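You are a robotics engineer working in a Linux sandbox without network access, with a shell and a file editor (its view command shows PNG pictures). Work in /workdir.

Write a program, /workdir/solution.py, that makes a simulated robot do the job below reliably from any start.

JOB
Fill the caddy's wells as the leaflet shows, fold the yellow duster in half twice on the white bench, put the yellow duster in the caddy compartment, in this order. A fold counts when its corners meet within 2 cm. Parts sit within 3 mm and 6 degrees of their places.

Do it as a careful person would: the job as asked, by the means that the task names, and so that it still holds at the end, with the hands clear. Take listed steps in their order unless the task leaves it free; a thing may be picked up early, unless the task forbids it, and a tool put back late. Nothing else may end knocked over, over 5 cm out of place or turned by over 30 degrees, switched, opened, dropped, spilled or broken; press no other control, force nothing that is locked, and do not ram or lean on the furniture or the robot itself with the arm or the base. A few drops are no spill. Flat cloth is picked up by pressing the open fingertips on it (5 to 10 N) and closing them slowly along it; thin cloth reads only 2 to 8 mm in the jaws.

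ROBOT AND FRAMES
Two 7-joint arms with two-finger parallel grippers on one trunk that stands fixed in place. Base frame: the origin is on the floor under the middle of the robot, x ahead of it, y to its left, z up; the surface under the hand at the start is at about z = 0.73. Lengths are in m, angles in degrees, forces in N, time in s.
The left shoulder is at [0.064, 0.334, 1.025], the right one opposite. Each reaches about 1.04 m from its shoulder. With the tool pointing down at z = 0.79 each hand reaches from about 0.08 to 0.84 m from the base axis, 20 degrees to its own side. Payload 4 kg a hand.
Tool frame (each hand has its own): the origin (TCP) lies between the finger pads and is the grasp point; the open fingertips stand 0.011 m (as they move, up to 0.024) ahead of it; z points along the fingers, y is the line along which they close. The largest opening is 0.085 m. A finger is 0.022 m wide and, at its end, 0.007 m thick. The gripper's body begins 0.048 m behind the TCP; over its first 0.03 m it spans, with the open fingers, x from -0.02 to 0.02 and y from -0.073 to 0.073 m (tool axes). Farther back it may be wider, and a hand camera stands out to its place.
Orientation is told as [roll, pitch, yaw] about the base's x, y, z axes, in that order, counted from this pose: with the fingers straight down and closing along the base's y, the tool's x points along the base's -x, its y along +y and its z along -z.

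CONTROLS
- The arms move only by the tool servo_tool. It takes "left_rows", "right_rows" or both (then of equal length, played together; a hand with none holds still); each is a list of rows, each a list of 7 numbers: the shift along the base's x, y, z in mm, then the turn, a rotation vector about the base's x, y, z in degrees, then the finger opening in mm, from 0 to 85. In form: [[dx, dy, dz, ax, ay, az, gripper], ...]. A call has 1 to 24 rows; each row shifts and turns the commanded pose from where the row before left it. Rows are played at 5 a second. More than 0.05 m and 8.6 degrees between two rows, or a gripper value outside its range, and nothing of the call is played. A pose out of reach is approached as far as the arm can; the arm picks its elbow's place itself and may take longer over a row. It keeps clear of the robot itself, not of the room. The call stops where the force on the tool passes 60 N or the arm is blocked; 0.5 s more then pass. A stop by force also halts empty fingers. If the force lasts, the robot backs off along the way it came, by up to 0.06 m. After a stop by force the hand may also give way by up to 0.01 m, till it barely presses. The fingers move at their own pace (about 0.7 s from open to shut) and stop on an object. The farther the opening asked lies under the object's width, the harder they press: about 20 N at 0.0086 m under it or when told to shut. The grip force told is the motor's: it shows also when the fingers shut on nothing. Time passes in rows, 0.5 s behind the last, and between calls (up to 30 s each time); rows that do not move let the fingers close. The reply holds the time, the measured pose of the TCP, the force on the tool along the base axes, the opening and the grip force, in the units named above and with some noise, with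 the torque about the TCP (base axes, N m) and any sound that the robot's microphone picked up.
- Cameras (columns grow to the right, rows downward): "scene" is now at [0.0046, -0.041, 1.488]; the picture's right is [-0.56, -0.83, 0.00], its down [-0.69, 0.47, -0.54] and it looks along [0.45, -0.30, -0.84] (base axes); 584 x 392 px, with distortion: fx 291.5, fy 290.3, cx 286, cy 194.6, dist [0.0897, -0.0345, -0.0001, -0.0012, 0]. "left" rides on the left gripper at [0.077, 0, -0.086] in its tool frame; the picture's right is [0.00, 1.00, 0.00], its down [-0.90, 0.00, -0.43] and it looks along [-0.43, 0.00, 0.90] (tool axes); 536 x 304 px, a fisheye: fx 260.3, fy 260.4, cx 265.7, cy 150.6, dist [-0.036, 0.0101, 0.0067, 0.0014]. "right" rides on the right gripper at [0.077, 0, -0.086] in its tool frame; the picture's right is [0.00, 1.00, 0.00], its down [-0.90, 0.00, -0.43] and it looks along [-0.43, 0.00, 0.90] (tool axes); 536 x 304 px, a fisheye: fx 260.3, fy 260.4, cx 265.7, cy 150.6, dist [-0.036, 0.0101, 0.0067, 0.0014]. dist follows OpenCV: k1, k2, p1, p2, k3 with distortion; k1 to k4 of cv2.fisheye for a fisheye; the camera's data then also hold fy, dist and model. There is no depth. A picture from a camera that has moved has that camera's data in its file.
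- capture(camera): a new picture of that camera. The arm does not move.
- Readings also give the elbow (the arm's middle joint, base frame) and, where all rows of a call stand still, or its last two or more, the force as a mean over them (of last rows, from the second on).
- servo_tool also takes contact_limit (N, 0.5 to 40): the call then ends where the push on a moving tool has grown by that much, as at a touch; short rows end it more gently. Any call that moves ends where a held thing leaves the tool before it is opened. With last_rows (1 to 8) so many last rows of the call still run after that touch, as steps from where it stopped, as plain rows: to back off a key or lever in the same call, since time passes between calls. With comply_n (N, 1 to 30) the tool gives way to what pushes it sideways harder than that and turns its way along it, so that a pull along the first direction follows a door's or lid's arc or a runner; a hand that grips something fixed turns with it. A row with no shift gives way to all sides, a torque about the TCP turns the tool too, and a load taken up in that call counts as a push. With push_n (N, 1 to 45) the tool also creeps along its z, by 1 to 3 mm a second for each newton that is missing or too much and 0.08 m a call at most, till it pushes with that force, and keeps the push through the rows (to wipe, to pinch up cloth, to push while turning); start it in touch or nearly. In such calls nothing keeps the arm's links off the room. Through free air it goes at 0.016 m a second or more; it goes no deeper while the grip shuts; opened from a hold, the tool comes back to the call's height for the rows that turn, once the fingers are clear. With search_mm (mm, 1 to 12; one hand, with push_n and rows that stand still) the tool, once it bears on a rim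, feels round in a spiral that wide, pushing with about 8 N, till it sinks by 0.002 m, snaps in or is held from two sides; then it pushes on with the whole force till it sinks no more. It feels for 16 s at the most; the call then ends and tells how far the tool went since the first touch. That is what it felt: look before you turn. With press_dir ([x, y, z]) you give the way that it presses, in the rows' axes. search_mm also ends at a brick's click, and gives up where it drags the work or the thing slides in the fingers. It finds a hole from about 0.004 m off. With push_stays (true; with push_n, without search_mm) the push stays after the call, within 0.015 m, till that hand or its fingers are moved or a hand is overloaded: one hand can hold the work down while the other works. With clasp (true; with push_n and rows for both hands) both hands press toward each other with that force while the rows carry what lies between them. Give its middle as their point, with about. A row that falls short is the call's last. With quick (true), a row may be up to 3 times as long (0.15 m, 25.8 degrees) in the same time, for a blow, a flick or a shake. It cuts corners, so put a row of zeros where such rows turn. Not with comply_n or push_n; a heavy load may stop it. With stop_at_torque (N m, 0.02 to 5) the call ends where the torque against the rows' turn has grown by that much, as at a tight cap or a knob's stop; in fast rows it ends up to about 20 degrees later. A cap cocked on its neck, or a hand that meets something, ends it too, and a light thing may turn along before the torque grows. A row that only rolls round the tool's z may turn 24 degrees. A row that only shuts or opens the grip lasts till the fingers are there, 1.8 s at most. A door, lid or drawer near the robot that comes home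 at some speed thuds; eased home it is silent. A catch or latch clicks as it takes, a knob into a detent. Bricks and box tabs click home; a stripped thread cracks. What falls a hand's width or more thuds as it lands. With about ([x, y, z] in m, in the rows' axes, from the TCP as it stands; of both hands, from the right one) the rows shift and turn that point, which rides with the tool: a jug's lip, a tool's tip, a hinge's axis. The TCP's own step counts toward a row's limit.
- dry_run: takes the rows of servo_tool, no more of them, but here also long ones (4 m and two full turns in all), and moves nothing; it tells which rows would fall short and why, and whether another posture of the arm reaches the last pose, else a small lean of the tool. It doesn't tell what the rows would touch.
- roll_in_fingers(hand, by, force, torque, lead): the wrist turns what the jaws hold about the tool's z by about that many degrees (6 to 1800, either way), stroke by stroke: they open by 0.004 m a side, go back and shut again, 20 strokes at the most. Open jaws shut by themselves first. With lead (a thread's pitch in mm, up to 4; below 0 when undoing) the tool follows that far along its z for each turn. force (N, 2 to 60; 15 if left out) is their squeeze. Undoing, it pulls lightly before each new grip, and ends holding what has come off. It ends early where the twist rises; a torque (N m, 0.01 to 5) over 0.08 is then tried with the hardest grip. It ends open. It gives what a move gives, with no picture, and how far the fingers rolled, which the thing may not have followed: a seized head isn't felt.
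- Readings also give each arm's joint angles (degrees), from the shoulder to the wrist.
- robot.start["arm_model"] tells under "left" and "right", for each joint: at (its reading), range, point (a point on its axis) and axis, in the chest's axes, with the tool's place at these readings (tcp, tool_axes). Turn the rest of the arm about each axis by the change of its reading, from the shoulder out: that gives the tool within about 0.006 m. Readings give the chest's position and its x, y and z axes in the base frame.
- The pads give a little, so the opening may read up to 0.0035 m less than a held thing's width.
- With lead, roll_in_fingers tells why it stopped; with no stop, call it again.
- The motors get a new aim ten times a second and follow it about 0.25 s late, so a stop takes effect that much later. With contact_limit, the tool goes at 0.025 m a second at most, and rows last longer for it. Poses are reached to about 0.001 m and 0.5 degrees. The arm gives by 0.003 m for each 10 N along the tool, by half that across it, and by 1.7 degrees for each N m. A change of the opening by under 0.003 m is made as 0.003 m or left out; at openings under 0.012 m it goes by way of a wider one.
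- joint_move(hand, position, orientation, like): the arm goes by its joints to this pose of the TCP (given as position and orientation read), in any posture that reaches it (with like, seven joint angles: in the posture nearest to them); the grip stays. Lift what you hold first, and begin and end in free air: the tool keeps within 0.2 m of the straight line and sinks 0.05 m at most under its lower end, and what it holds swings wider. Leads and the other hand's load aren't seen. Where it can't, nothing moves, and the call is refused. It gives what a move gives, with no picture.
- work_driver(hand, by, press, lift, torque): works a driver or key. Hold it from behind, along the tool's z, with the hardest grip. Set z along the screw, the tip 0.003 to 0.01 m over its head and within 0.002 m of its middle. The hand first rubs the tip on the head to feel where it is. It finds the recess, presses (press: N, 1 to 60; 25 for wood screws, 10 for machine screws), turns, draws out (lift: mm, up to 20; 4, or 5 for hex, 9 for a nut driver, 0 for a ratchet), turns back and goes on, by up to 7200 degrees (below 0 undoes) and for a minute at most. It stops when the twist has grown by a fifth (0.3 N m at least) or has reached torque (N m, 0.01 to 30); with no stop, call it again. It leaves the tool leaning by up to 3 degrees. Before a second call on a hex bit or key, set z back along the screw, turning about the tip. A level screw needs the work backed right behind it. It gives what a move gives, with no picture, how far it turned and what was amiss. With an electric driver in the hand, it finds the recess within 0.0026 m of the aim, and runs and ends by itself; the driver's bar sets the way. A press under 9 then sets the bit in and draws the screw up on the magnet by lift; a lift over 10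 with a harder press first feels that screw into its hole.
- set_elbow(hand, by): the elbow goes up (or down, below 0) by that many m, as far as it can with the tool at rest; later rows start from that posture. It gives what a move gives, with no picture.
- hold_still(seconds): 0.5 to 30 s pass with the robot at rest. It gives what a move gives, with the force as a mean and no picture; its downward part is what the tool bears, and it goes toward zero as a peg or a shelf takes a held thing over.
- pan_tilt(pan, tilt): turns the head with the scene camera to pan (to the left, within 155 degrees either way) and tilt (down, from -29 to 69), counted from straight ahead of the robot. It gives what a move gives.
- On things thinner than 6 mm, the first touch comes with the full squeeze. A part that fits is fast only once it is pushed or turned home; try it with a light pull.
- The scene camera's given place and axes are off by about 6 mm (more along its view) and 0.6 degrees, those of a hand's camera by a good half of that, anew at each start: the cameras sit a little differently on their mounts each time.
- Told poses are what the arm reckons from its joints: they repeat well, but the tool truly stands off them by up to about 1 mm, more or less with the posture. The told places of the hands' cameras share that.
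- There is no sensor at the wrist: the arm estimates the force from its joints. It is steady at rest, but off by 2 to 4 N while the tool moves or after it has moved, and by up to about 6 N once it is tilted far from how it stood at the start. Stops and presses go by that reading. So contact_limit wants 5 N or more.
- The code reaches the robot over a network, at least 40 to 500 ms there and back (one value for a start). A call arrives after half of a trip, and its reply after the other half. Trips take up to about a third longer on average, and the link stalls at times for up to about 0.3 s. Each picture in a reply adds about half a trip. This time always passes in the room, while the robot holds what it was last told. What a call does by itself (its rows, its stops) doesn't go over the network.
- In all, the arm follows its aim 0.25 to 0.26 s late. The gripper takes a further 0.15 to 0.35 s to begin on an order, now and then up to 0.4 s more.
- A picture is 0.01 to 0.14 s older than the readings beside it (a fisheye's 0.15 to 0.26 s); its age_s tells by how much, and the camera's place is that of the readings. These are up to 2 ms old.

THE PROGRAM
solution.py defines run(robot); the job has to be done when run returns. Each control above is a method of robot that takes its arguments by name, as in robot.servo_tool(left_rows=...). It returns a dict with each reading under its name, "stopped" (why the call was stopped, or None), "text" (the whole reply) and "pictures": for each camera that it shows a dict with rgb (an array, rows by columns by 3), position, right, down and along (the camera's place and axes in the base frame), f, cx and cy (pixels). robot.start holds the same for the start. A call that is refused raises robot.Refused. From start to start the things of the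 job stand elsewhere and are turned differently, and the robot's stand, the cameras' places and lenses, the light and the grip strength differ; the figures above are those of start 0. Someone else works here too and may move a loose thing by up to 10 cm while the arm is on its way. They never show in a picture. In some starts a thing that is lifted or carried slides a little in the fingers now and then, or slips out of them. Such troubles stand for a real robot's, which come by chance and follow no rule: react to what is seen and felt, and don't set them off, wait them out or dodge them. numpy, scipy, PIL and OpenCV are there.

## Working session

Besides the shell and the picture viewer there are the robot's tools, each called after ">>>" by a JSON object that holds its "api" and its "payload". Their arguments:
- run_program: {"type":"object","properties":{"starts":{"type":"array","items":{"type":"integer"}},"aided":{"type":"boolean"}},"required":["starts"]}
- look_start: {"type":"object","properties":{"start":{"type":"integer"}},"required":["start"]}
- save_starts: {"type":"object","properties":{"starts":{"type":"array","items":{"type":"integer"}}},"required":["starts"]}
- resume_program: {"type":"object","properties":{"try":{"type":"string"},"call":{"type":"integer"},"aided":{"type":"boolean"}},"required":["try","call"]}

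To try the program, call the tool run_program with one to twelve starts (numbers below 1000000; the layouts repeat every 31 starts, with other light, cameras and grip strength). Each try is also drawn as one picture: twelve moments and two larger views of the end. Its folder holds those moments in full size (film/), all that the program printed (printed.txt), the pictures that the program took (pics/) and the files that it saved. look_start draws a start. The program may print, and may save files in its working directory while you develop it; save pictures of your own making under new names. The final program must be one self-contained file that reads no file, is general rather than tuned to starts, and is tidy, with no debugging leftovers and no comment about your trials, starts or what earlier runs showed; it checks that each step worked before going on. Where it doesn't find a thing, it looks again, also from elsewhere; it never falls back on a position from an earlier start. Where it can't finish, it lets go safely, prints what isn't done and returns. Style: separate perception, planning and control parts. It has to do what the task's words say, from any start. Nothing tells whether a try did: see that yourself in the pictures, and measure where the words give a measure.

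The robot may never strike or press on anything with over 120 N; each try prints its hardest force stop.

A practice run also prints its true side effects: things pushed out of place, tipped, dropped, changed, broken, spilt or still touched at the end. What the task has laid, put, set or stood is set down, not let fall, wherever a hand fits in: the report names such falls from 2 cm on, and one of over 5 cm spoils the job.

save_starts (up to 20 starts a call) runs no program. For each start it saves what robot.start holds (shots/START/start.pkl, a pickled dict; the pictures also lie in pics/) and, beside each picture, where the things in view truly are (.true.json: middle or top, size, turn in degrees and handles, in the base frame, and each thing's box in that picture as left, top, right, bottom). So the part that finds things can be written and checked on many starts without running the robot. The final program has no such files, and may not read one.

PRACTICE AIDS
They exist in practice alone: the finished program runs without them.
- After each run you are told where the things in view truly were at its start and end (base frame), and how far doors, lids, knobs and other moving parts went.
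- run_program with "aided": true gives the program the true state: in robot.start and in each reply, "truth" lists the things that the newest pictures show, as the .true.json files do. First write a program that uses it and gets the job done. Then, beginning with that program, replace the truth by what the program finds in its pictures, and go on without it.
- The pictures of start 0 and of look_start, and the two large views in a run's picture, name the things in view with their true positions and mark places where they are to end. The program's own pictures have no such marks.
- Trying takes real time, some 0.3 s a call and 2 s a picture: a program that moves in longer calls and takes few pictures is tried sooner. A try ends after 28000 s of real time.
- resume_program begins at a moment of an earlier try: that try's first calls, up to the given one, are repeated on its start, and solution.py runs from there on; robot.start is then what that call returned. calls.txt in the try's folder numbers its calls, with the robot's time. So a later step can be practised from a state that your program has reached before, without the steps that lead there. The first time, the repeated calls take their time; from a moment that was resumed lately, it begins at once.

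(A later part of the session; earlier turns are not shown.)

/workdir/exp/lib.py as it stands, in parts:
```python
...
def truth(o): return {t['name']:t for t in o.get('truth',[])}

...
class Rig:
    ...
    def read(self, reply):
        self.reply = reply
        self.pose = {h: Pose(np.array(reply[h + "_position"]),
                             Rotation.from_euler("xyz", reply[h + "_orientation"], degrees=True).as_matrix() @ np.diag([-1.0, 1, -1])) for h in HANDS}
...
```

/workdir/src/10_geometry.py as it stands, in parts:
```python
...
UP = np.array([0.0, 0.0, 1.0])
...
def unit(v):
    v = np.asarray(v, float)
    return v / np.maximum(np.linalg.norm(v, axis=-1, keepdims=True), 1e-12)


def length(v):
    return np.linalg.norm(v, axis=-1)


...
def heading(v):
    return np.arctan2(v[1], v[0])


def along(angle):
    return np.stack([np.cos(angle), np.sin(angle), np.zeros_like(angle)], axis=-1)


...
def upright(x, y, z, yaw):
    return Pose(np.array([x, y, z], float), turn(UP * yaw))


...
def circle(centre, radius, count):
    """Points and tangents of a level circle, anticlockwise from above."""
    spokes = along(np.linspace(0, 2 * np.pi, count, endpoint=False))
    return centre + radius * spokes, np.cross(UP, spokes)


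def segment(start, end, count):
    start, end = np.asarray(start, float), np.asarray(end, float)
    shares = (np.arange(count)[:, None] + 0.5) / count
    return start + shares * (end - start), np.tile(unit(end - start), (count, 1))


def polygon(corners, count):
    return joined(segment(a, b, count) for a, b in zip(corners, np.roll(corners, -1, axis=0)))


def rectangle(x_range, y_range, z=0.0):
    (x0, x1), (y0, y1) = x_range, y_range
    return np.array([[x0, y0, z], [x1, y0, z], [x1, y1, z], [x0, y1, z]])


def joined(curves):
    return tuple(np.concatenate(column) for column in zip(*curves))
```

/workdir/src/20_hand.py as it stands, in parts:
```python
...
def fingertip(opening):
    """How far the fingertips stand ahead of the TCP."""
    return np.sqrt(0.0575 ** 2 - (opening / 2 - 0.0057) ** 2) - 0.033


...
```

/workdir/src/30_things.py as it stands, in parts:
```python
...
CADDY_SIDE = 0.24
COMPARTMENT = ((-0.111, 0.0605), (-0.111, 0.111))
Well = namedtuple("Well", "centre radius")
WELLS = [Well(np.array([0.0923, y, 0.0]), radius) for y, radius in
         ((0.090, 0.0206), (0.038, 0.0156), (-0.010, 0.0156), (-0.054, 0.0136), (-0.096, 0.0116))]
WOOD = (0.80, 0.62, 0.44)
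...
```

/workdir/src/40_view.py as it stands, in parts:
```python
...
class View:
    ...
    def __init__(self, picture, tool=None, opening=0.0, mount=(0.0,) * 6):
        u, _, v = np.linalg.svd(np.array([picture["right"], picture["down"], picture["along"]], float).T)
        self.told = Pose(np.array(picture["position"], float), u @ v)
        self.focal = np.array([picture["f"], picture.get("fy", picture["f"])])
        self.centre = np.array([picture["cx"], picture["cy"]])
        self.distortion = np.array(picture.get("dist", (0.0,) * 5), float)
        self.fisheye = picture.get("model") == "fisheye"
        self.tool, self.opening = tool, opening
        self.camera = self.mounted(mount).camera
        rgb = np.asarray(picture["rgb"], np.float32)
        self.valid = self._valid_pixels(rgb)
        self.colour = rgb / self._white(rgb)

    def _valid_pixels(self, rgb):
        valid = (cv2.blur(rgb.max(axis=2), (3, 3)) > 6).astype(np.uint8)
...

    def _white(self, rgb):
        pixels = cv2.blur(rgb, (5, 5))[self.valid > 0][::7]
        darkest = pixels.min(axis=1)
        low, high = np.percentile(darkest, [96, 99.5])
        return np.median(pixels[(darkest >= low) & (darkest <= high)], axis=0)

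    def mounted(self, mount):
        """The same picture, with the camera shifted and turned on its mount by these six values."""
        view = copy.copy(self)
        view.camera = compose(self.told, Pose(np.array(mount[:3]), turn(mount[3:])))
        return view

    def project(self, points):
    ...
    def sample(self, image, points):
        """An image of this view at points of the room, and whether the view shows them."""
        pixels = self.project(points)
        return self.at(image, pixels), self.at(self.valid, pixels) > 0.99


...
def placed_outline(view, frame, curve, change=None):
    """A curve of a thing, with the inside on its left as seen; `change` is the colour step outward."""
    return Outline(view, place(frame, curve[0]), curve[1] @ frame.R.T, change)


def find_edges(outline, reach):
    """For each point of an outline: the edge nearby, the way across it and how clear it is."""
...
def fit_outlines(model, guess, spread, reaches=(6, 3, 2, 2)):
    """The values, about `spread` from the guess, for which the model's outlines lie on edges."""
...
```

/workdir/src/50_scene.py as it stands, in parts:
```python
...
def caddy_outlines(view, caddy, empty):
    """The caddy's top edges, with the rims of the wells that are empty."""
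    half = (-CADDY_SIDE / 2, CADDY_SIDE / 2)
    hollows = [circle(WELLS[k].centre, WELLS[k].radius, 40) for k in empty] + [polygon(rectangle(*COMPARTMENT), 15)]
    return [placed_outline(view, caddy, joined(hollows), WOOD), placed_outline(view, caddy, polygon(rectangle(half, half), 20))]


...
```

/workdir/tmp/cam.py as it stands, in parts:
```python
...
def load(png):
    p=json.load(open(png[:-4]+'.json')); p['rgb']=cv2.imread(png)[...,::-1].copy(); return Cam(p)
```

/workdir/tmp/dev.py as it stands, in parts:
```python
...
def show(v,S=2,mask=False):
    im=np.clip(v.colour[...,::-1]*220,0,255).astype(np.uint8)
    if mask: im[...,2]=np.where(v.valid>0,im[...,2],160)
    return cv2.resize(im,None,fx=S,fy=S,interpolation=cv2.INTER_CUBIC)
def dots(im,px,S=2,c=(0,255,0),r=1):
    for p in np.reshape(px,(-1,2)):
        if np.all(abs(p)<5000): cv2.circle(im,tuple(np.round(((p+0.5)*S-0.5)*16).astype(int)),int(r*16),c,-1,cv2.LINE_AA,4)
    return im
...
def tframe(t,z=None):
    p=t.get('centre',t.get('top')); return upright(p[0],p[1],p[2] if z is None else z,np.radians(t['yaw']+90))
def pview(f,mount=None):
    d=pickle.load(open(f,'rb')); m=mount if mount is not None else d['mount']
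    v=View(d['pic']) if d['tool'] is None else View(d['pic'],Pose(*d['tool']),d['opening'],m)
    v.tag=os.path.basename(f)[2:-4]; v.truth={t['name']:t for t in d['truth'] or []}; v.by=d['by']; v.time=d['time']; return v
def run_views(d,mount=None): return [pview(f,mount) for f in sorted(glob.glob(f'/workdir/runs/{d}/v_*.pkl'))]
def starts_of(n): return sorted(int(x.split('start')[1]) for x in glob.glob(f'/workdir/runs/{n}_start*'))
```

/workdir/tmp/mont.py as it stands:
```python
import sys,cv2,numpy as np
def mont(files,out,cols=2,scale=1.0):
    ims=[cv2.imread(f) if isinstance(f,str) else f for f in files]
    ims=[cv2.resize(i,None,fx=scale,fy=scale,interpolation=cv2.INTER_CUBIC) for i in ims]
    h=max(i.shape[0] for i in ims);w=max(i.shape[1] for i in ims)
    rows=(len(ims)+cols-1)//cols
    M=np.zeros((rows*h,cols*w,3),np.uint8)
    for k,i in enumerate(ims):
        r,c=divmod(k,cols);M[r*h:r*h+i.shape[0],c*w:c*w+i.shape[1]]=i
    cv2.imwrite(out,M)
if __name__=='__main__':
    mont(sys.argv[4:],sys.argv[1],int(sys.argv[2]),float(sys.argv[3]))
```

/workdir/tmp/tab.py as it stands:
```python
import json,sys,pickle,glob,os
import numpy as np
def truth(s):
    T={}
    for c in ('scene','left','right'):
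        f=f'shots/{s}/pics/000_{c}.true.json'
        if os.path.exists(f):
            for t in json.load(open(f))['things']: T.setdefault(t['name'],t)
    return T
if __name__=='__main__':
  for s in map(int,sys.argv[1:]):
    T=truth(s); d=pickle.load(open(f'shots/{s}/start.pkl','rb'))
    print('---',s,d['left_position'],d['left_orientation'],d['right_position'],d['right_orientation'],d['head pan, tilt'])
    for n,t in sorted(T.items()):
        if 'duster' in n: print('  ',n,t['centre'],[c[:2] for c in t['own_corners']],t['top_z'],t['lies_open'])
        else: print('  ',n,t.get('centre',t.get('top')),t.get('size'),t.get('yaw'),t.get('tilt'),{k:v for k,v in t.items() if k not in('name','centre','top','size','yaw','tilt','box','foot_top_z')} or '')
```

View /workdir/tmp/m.png

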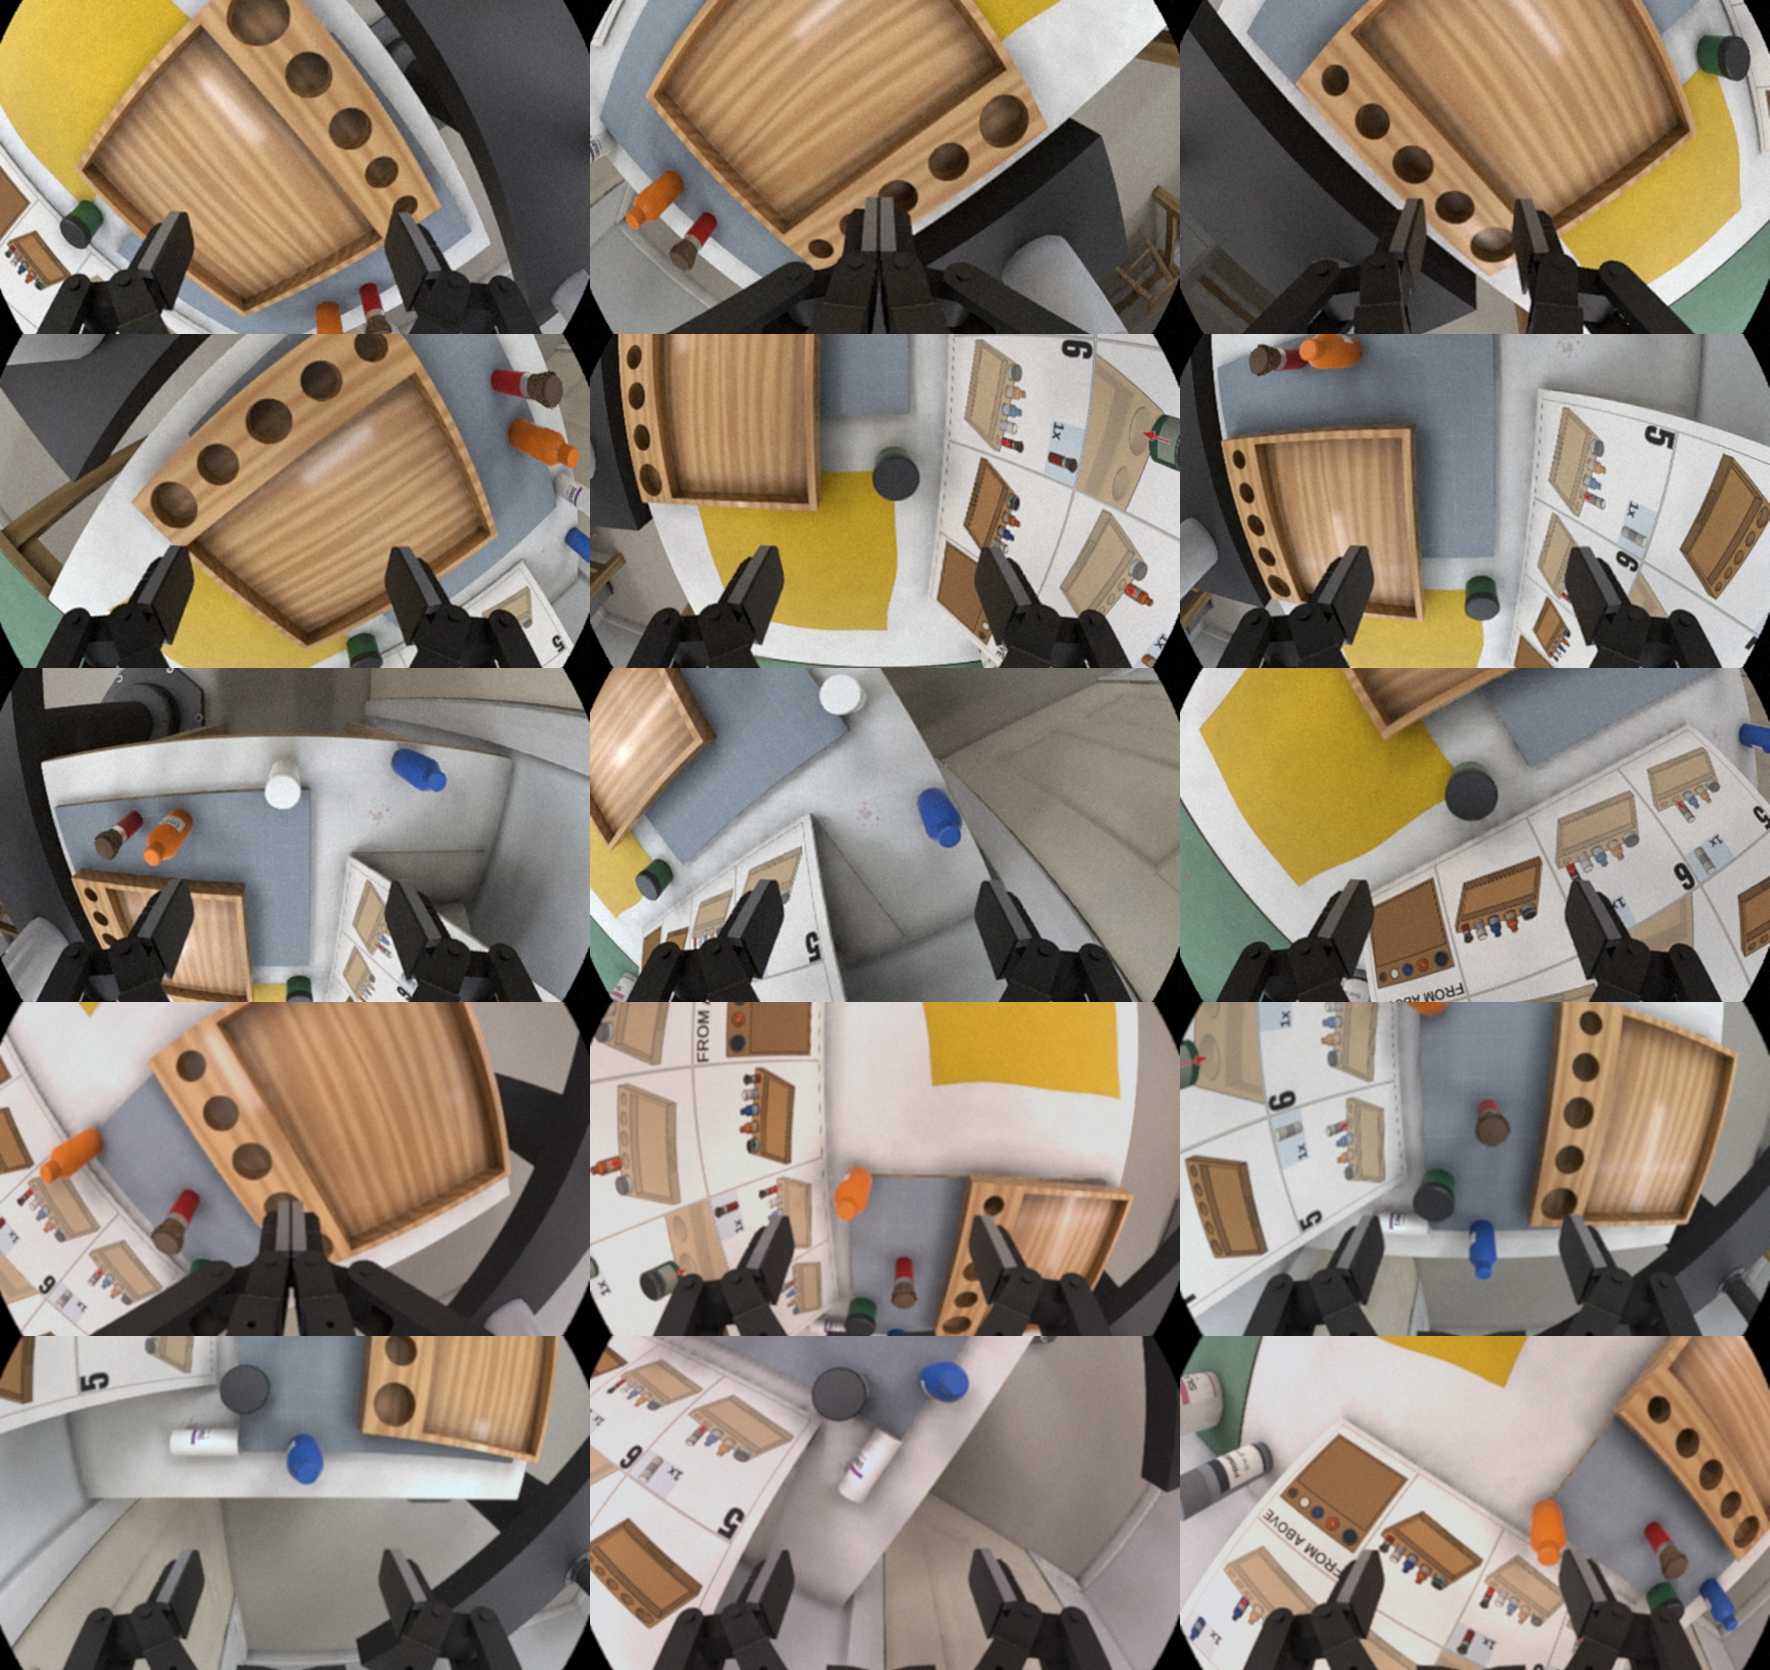

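```bash
cd /workdir && cat > tmp/t.py <<'E'
from dev import *
for s in (16,1,9):
  for f in sorted(glob.glob(f'runs/023_start{s}/v_*.pkl'))[3:-1]:
    v=pview(f); rgb=pickle.load(open(f,'rb'))['pic']['rgb'].astype(np.float32); w=v._white(rgb); b=cv2.blur(rgb,(5,5))[v.valid>0]
    c=b/w; neutral=(c.max(1)/c.min(1).clip(1e-3)<1.12)
    o=[]
    for lo,hi in ((.5,.6),(.7,.8),(.85,.92),(.97,1.1)):
        m=neutral&(c[:,1]>lo)&(c[:,1]<hi); o.append((np.median(b[m]/b[m][:,1:2],0)[[0,2]]).round(2) if m.sum()>50 else None)
    print(s,v.tag,w.round(),o)
E
python3 tmp/t.py
cat > tmp/ba.py <<'E'
from dev import *
G0=np.array([.0923]*5+[.090,.038,-.010,-.054,-.096, .0206,.0156,.0156,.0136,.0116, -.12,.12,-.12,.12, -.111,.0605,-.111,.111])
def curves(G):
    wells=joined(circle([G[i],G[5+i],0],G[10+i],40) for i in range(5))
    return wells,polygon(rectangle(G[15:17],G[17:19]),30),polygon(rectangle(G[19:21],G[21:23]),20)
R=[]
for s in starts_of('023'):
    A=run_views(f'023_start{s}'); V=A[3:-1]; C=tframe(tab.truth(s)['wooden caddy'])
    def model(x):
        F=upright(*x[:4]); out=[]
        for k,v in enumerate(V):
            v=v.mounted(x[4:10]); w,o,i=curves(x[10:33])
            out+=[placed_outline(v,F,w,WOOD),placed_outline(v,F,o),placed_outline(v,F,i,WOOD)]
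        return out
    x=np.r_[C.p[:2],.765,heading(C.R[:,0]),np.zeros(6),G0]
    f=fit_outlines(model,x,np.r_[.002,.002,.001,.01,[.003]*3,[.006]*3,[.00002]*23],(8,6,4,3))
    f=fit_outlines(model,f.values,np.r_[.002,.002,.002,.01,[.003]*3,[.006]*3,[.001]*23],(3,2,2))
    O=model(f.values); rs=[]
    for o in O[::3]:
        e,n,c,sh=find_edges(o,2); m=np.sum((o.view.project(o.points)-e)*n,1); ok=(c>.3)&(abs(m)<1.5); rs.append(m[ok].std() if ok.sum()>10 else 0)
    print(s,((f.values[:3]-x[:3])*1000).round(1),(f.values[4:7]*1000).round(1),np.degrees(f.values[7:10]).round(2),round(f.share,2),round(f.scatter,2),np.round(rs,2)); R.append(f.values[10:]*1000)
print(np.mean(R,0).round(2)); print(np.std(R,0).round(2))
E
python3 tmp/ba.py
```

```text
16 004_left [254. 254. 246.] [array([1.02, 0.99], dtype=float32), array([1.06, 0.93], dtype=float32), array([1.06, 0.93], dtype=float32), array([1.  , 0.96], dtype=float32)]
16 007_left [254. 249. 231.] [array([1.03, 0.99], dtype=float32), array([1.08, 0.92], dtype=float32), array([1.08, 0.92], dtype=float32), array([1.03, 0.92], dtype=float32)]
16 011_left [254. 254. 240.] [array([1.02, 0.99], dtype=float32), array([1.08, 0.92], dtype=float32), array([1.08, 0.92], dtype=float32), array([1.  , 0.93], dtype=float32)]
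16 014_left [250. 230. 212.] [array([1.1 , 0.88], dtype=float32), array([1.09, 0.91], dtype=float32), array([1.08, 0.92], dtype=float32), array([1.08, 0.92], dtype=float32)]
16 017_left [247. 230. 212.] [array([1.1 , 0.88], dtype=float32), array([1.08, 0.91], dtype=float32), array([1.08, 0.92], dtype=float32), array([1.06, 0.92], dtype=float32)]
16 020_left [254. 254. 233.] [array([1.03, 0.98], dtype=float32), array([1.08, 0.92], dtype=float32), array([1.08, 0.92], dtype=float32), array([1.02, 0.92], dtype=float32)]
16 023_left [254. 253. 239.] [array([1.02, 0.99], dtype=float32), array([1.08, 0.92], dtype=float32), array([1.08, 0.92], dtype=float32), array([1.02, 0.94], dtype=float32)]
1 004_right [204. 186. 163.] [array([1.1, 0.9], dtype=float32), array([1.11, 0.87], dtype=float32), array([1.1 , 0.88], dtype=float32), array([1.1 , 0.88], dtype=float32)]
1 007_right [199. 182. 163.] [array([1.11, 0.88], dtype=float32), array([1.08, 0.9 ], dtype=float32), array([1.1 , 0.89], dtype=float32), array([1.09, 0.89], dtype=float32)]
1 010_right [208. 193. 172.] [array([1.04, 0.94], dtype=float32), array([1.09, 0.89], dtype=float32), array([1.09, 0.89], dtype=float32), array([1.08, 0.9 ], dtype=float32)]
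1 013_right [213. 194. 174.] [array([1.09, 0.91], dtype=float32), array([1.11, 0.88], dtype=float32), array([1.1 , 0.89], dtype=float32), array([1.09, 0.89], dtype=float32)]
1 017_right [208. 192. 172.] [array([1.04, 0.93], dtype=float32), array([1.1 , 0.88], dtype=float32), array([1.1 , 0.89], dtype=float32), array([1.09, 0.89], dtype=float32)]
1 020_right [215. 195. 172.] [array([1.1 , 0.87], dtype=float32), array([1.09, 0.89], dtype=float32), array([1.1 , 0.88], dtype=float32), array([1.1 , 0.89], dtype=float32)]
1 023_right [203. 186. 165.] [array([1.1 , 0.88], dtype=float32), array([1.09, 0.89], dtype=float32), array([1.09, 0.89], dtype=float32), array([1.09, 0.89], dtype=float32)]
1 026_right [209. 190. 168.] [array([1.11, 0.87], dtype=float32), array([1.09, 0.89], dtype=float32), array([1.09, 0.89], dtype=float32), array([1.1 , 0.89], dtype=float32)]
1 029_right [217. 201. 179.] [array([1.04, 0.93], dtype=float32), array([1.1 , 0.88], dtype=float32), array([1.1 , 0.88], dtype=float32), array([1.08, 0.89], dtype=float32)]
9 004_right [174. 159. 140.] [array([1.11, 0.84], dtype=float32), array([1.1 , 0.87], dtype=float32), array([1.09, 0.87], dtype=float32), array([1.09, 0.88], dtype=float32)]
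9 007_right [194. 180. 161.] [array([1.12, 0.84], dtype=float32), array([1.09, 0.88], dtype=float32), array([1.08, 0.88], dtype=float32), array([1.08, 0.89], dtype=float32)]
9 010_right [198. 182. 160.] [array([1.09, 0.88], dtype=float32), array([1.1 , 0.87], dtype=float32), array([1.09, 0.88], dtype=float32), array([1.08, 0.89], dtype=float32)]
9 013_right [201. 187. 167.] [array([1.07, 0.9 ], dtype=float32), array([1.09, 0.88], dtype=float32), array([1.09, 0.88], dtype=float32), array([1.07, 0.89], dtype=float32)]
9 017_right [179. 167. 150.] [array([1.08, 0.89], dtype=float32), array([1.09, 0.87], dtype=float32), array([1.08, 0.88], dtype=float32), array([1.06, 0.9 ], dtype=float32)]
9 020_right [188. 172. 153.] [array([1.08, 0.88], dtype=float32), array([1.09, 0.87], dtype=float32), array([1.09, 0.88], dtype=float32), array([1.09, 0.88], dtype=float32)]
9 023_right [176. 162. 143.] [array([1.09, 0.87], dtype=float32), array([1.09, 0.88], dtype=float32), array([1.08, 0.88], dtype=float32), array([1.08, 0.88], dtype=float32)]
9 026_right [192. 177. 156.] [array([1.09, 0.87], dtype=float32), array([1.09, 0.88], dtype=float32), array([1.09, 0.88], dtype=float32), array([1.08, 0.89], dtype=float32)]
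9 029_right [170. 159. 142.] [array([1.06, 0.9 ], dtype=float32), array([1.09, 0.87], dtype=float32), array([1.09, 0.88], dtype=float32), array([1.07, 0.89], dtype=float32)]
0 [-0.7  0.3 -0.1] [ 3.2  0.4 -1.5] [ 0.02  0.07 -0.15] 0.98 0.2 [0.13 0.13 0.23 0.12 0.12 0.   0.13]
1 [ 0.5 -0.8  0.2] [0.8 1.5 2.5] [ 0.18  0.36 -0.23] 0.99 0.23 [0.24 0.2  0.13 0.19 0.1  0.16 0.15 0.   0.  ]
3 [0.2 0.2 0.2] [ 1.1  2.  -0.9] [-0.17  0.1  -0.14] 0.99 0.24 [0.16 0.14 0.3  0.16 0.22 0.15 0.22 0.   0.12]
5 [0.5 0.4 0.7] [-2.5 -0.7  0.9] [-0.23  0.11  0.16] 0.99 0.21 [0.19 0.18 0.15 0.26 0.   0.14 0.14 0.11 0.  ]
6 [-0.4  1.3 -0.5] [-1.7  0.9 -5.3] [0.13 0.09 0.01] 0.99 0.17 [0.14 0.12 0.11 0.13 0.   0.   0.1 ]
9 [ 0.2 -0.6  0.6] [2.1 0.6 5. ] [ 0.   -0.07 -0.32] 0.99 0.22 [0.26 0.14 0.2  0.14 0.13 0.14 0.22 0.14 0.  ]
14 [-0.7 -0.1 -0.8] [-0.6  1.4 -0.9] [-0.28  0.3   0.31] 0.99 0.21 [0.14 0.14 0.12 0.12 0.12 0.   0.12]
16 [-0.3 -1.8 -1.1] [ 1.3 -2.6 -7.2] [-0.2  -0.1   0.29] 0.99 0.21 [0.19 0.17 0.14 0.15 0.15 0.   0.13]
19 [ 0.1 -0.1 -0.2] [ 1.   3.2 -3.1] [-0.17 -0.14 -0.03] 0.98 0.23 [0.15 0.13 0.12 0.15 0.17 0.18 0.11 0.   0.  ]
20 [-0.6 -0.6 -0.2] [ 3.5 -0.3 -3.1] [-0.04 -0.18 -0.42] 0.98 0.2 [0.13 0.15 0.19 0.22 0.23 0.   0.12]
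26 [-0.1 -0.1 -2.3] [-2.  -3.1  7. ] [-0.22  0.15 -0.23] 0.98 0.22 [0.17 0.13 0.13 0.15 0.12 0.   0.13]
27 [-1.4 -0.  -0.1] [-1.3 -2.5 -3.1] [-0.09 -0.61 -0.09] 0.98 0.22 [0.14 0.17 0.19 0.16 0.12 0.29 0.22 0.17 0.15]
[  92.37   92.38   92.3    92.32   92.32   89.97   37.99   -9.98  -53.97  -95.97   20.56   15.53   15.57   13.54   11.53 -119.86  120.24 -119.79  119.73 -111.69   60.59 -112.13  112.14]
[0.11 0.11 0.1  0.1  0.09 0.06 0.05 0.02 0.04 0.06 0.08 0.11 0.09 0.08 0.09 0.68 0.1  0.08 0.11 0.12 0.13 0.07 0.08]
```

```bash
cd /workdir && python3 - <<'E'
import re
p='src/30_things.py'; s=open(p).read()
s=s.replace("COMPARTMENT = ((-0.111, 0.0605), (-0.111, 0.111))","COMPARTMENT = ((-0.112, 0.0604), (-0.112, 0.112))").replace("[0.0923, y, 0.0]","[0.0921, y, 0.0]")
s=s.replace("((0.090, 0.0206), (0.038, 0.0156), (-0.010, 0.0156), (-0.054, 0.0136), (-0.096, 0.0116))","((0.090, 0.0205), (0.038, 0.0155), (-0.010, 0.0155), (-0.054, 0.0135), (-0.096, 0.0115))")
open(p,'w').write(s)
p='src/40_view.py'; s=open(p).read()
s=s.replace("        self.colour = rgb / self._white(rgb)\n","""        colour = rgb / self._white(rgb)
        self.colour = np.where(rgb > 250, colour.max(axis=2, keepdims=True), colour)
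""")
a=s.index("    def _white"); b=s.index("    def mounted")
s=s[:a]+'''    def _white(self, rgb):
        """The colour of the brightest surfaces, with its tint taken from where they aren't overexposed."""
        def brightest(pixels):
            darkest = pixels.min(axis=1)
            low, high = np.percentile(darkest, [96, 99.5])
            return np.median(pixels[(darkest >= low) & (darkest <= high)], axis=0)

        pixels = cv2.blur(rgb, (5, 5))[self.valid > 0][::5]
        white = brightest(pixels[pixels.max(axis=1) < 240])
        return white * np.max(brightest(pixels) / white)

'''+s[b:]
open(p,'w').write(s)
E
cat > tmp/ba.py <<'E'
from dev import *
def calib(V,C,z=0.001):
    def model(x): return [o for v in V for o in caddy_outlines(v.mounted(x[4:]),upright(*x[:4]),range(5))]
    return fit_outlines(model,np.r_[C.p[:2],.765,heading(C.R[:,0]),np.zeros(6)],np.r_[.003,.003,z,.02,[.003]*3,[.006]*3],(8,6,4,3,2,2))
def fingers(v,g):
    y,z=v.opening/2+g[3],fingertip(v.opening)+g[2]; out=[]
    for s in (1,-1):
        P=np.array([[.011+g[4],s*(y+.006),z],[.011+g[4],s*y,z],[-.011-g[4],s*y,z],[-.011-g[4],s*y,z-.03]])+[g[0],g[1],0]
        out+=[segment(P[0],P[1],6),segment(P[1],P[2],12),segment(P[2],P[3],16)]
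    return placed_outline(v,v.tool,joined(out))
if __name__=='__main__':
  R=[];out=[]
  for s in starts_of('023'):
    A=run_views(f'023_start{s}'); V=A[3:-1]; C=tframe(tab.truth(s)['wooden caddy']); n=4 if s%2 else 2
    f=calib(V,C); g=calib(V[:n],C,0.0002); m=f.values[4:]
    W=[v.mounted(m) for v in V if v.opening>.08]
    for v in W: v.valid=np.ones_like(v.valid)
    h=fit_outlines(lambda x:[fingers(v,x) for v in W],np.zeros(5),[.001]*5,(3,2,2)); R.append(h.values*1000)
    print(s,n,'d',((g.values-f.values)[[0,1,4,5,6]]*1000).round(1),np.degrees((g.values-f.values)[7:]).round(2),'z',round(f.values[2]*1000-765,1),'fing',(h.values*1000).round(2),round(h.share,2),round(h.scatter,2),W[0].opening)
    if s in(1,16): v=W[0]; out.append(dots(show(v,4),v.project(fingers(v,h.values).points),4,r=1.5)[660:1150,480:1700])
  print(np.mean(R,0).round(2),np.std(R,0).round(2)); mont(out,'tmp/m.png',1,1)
E
python3 tmp/ba.py
```

```text
0 2 d [ 0.1  0.1 -0.1 -0.2 -0.3] [-0.06 -0.01  0.12] z -0.2 fing [-0.01  0.19 -0.11  0.31  0.2 ] 0.79 0.38 0.0851
1 4 d [ 0.  -0.3  0.3 -0.   0.2] [ 0.01 -0.11  0.3 ] z 0.2 fing [-0.11 -0.   -0.19  0.32  0.54] 0.75 0.43 0.0852
3 4 d [-0.2  0.1  0.1 -0.  -0.3] [-0.03 -0.05  0.14] z -0.3 fing [-0.54 -0.12 -0.45  0.19  0.17] 0.53 0.5 0.0851
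5 4 d [ 0.   0.   0.2  0.  -0.1] [ 0.   -0.06 -0.02] z 0.0 fing [-0.07  0.53 -0.13  0.34  0.05] 0.8 0.37 0.0852
6 2 d [-0.1 -0.1  0.1  0.2 -0.5] [ 0.01 -0.04  0.03] z -0.5 fing [-0.47 -0.53 -0.45  0.2   0.74] 0.49 0.41 0.0851
9 4 d [ 0.   0.2  0.3 -0.5  0.5] [-0.08 -0.1   0.18] z 0.5 fing [-0.44  0.36 -0.45  0.35  0.17] 0.79 0.43 0.0851
14 2 d [ 0.1 -0.2 -0.2  0.4 -0.7] [ 0.02  0.03 -0.12] z -0.8 fing [-0.11  0.29 -0.04  0.06  0.19] 0.66 0.4 0.0851
16 2 d [ 0.2 -0.4 -0.3  0.5 -0.8] [ 0.04  0.09 -0.24] z -1.0 fing [ 0.12  0.31  0.06  0.3  -0.04] 0.79 0.47 0.0851
19 4 d [-0.1  0.1  0.3  0.3 -0.5] [ 0.02 -0.06 -0.09] z -0.5 fing [ 0.05 -0.41  0.03  0.2   0.04] 0.75 0.48 0.0851
20 2 d [-0.1  0.2  0.3  0.3 -0.6] [-0.03 -0.08  0.2 ] z -0.7 fing [-0.55  0.26 -0.19 -0.05 -1.14] 0.71 0.48 0.0852
26 2 d [-0.1 -0.   0.6  0.5 -0.8] [ 0.05 -0.19  0.19] z -0.8 fing [-0.21  0.56 -0.15 -0.03  0.32] 0.61 0.43 0.0852
27 4 d [ 0.  -0.1 -0.1  0.3 -0. ] [ 0.04  0.01 -0.14] z -0.1 fing [ 0.28 -0.38  0.22  0.14 -0.01] 0.71 0.46 0.0853
[-0.17  0.09 -0.15  0.19  0.1 ] [0.26 0.36 0.2  0.13 0.43]
```

View /workdir/tmp/m.png

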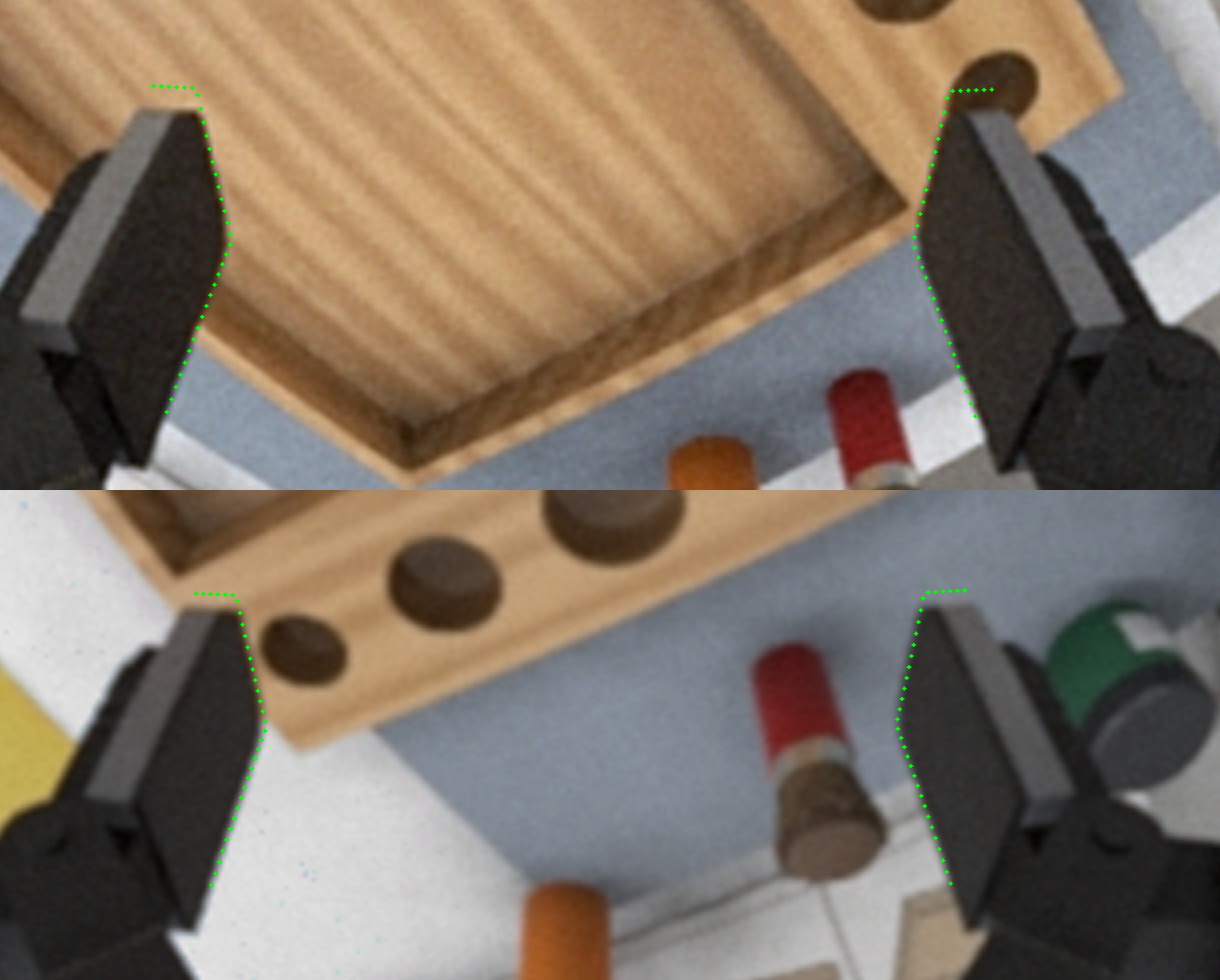

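```bash
cd /workdir && cat > tmp/cal23.py <<'E'
from ba import *
M={}
for s in starts_of('023'):
    A=run_views(f'023_start{s}'); M[s]=calib(A[3:-1],tframe(tab.truth(s)['wooden caddy'])).values[4:]
pickle.dump(M,open('tmp/m23.pkl','wb'))
E
python3 tmp/cal23.py; cat > tmp/t.py <<'E'
from dev import *
M=pickle.load(open('tmp/m23.pkl','rb')); N=['green wax pot','orange polish bottle','blue polish bottle','white swab tube','red buffing brush']
C={n:[] for n in N}; U={n:[] for n in N}
for s in M:
    T=tab.truth(s); V=run_views(f'023_start{s}',M[s])[3:-1]
    for n,r in zip(N,(.02,.015,.015,.013,.011)):
        t=T[n]
        if t['tilt']: continue
        b=np.array(t['centre'])-UP*t['size'][2]/2; b[2]=0.73 if b[2]<.735 else .739
        for v in V:
            d=v.camera.p-b-UP*.03; el=np.degrees(np.arctan2(d[2],length(d[:2]))); side=unit(np.cross(UP,d))
            P=b+np.arange(.085,-.01,-.00025)[:,None,None]*UP+np.arange(-.028,.028,.00025)[None,:,None]*side
            im,ok=v.sample(v.colour,P)
            if ok.mean()>.95: C[n].append((-np.cos(np.radians(el))/length(d),np.clip(im[...,::-1]*220,0,255).astype(np.uint8)))
            a=np.radians(np.arange(-180,180,1.0)); sp=along(np.radians(t['yaw'])+a); P=b+np.arange(.078,0,-.0005)[:,None,None]*UP+r*sp[None]
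            im,ok=v.sample(v.colour,P); w=np.clip(np.sum(unit(v.camera.p-P)*sp,-1)-.15,0,1)**3*ok/length(d)**4; U[n].append((im*w[...,None],w))
out=[]
for n in N:
    for _,im in sorted(C[n],key=lambda x:x[0])[:3]:
        for k in range(9): cv2.line(im,(0,340-40*k),(12,340-40*k),(0,0,255))
        out.append(im)
mont(out,'tmp/a.png',8,1)
mont([np.clip((sum(u[0] for u in U[n])/(1e-6+sum(u[1] for u in U[n]))[...,None])[...,::-1]*220,0,255).astype(np.uint8) for n in N],'tmp/b.png',3,1.65)
cv2.imwrite('tmp/m.png',np.vstack([cv2.imread('tmp/a.png')[:,:1780],cv2.imread('tmp/b.png')[:,:1780]]))
E
python3 tmp/t.py
```

```text
(no output)
```

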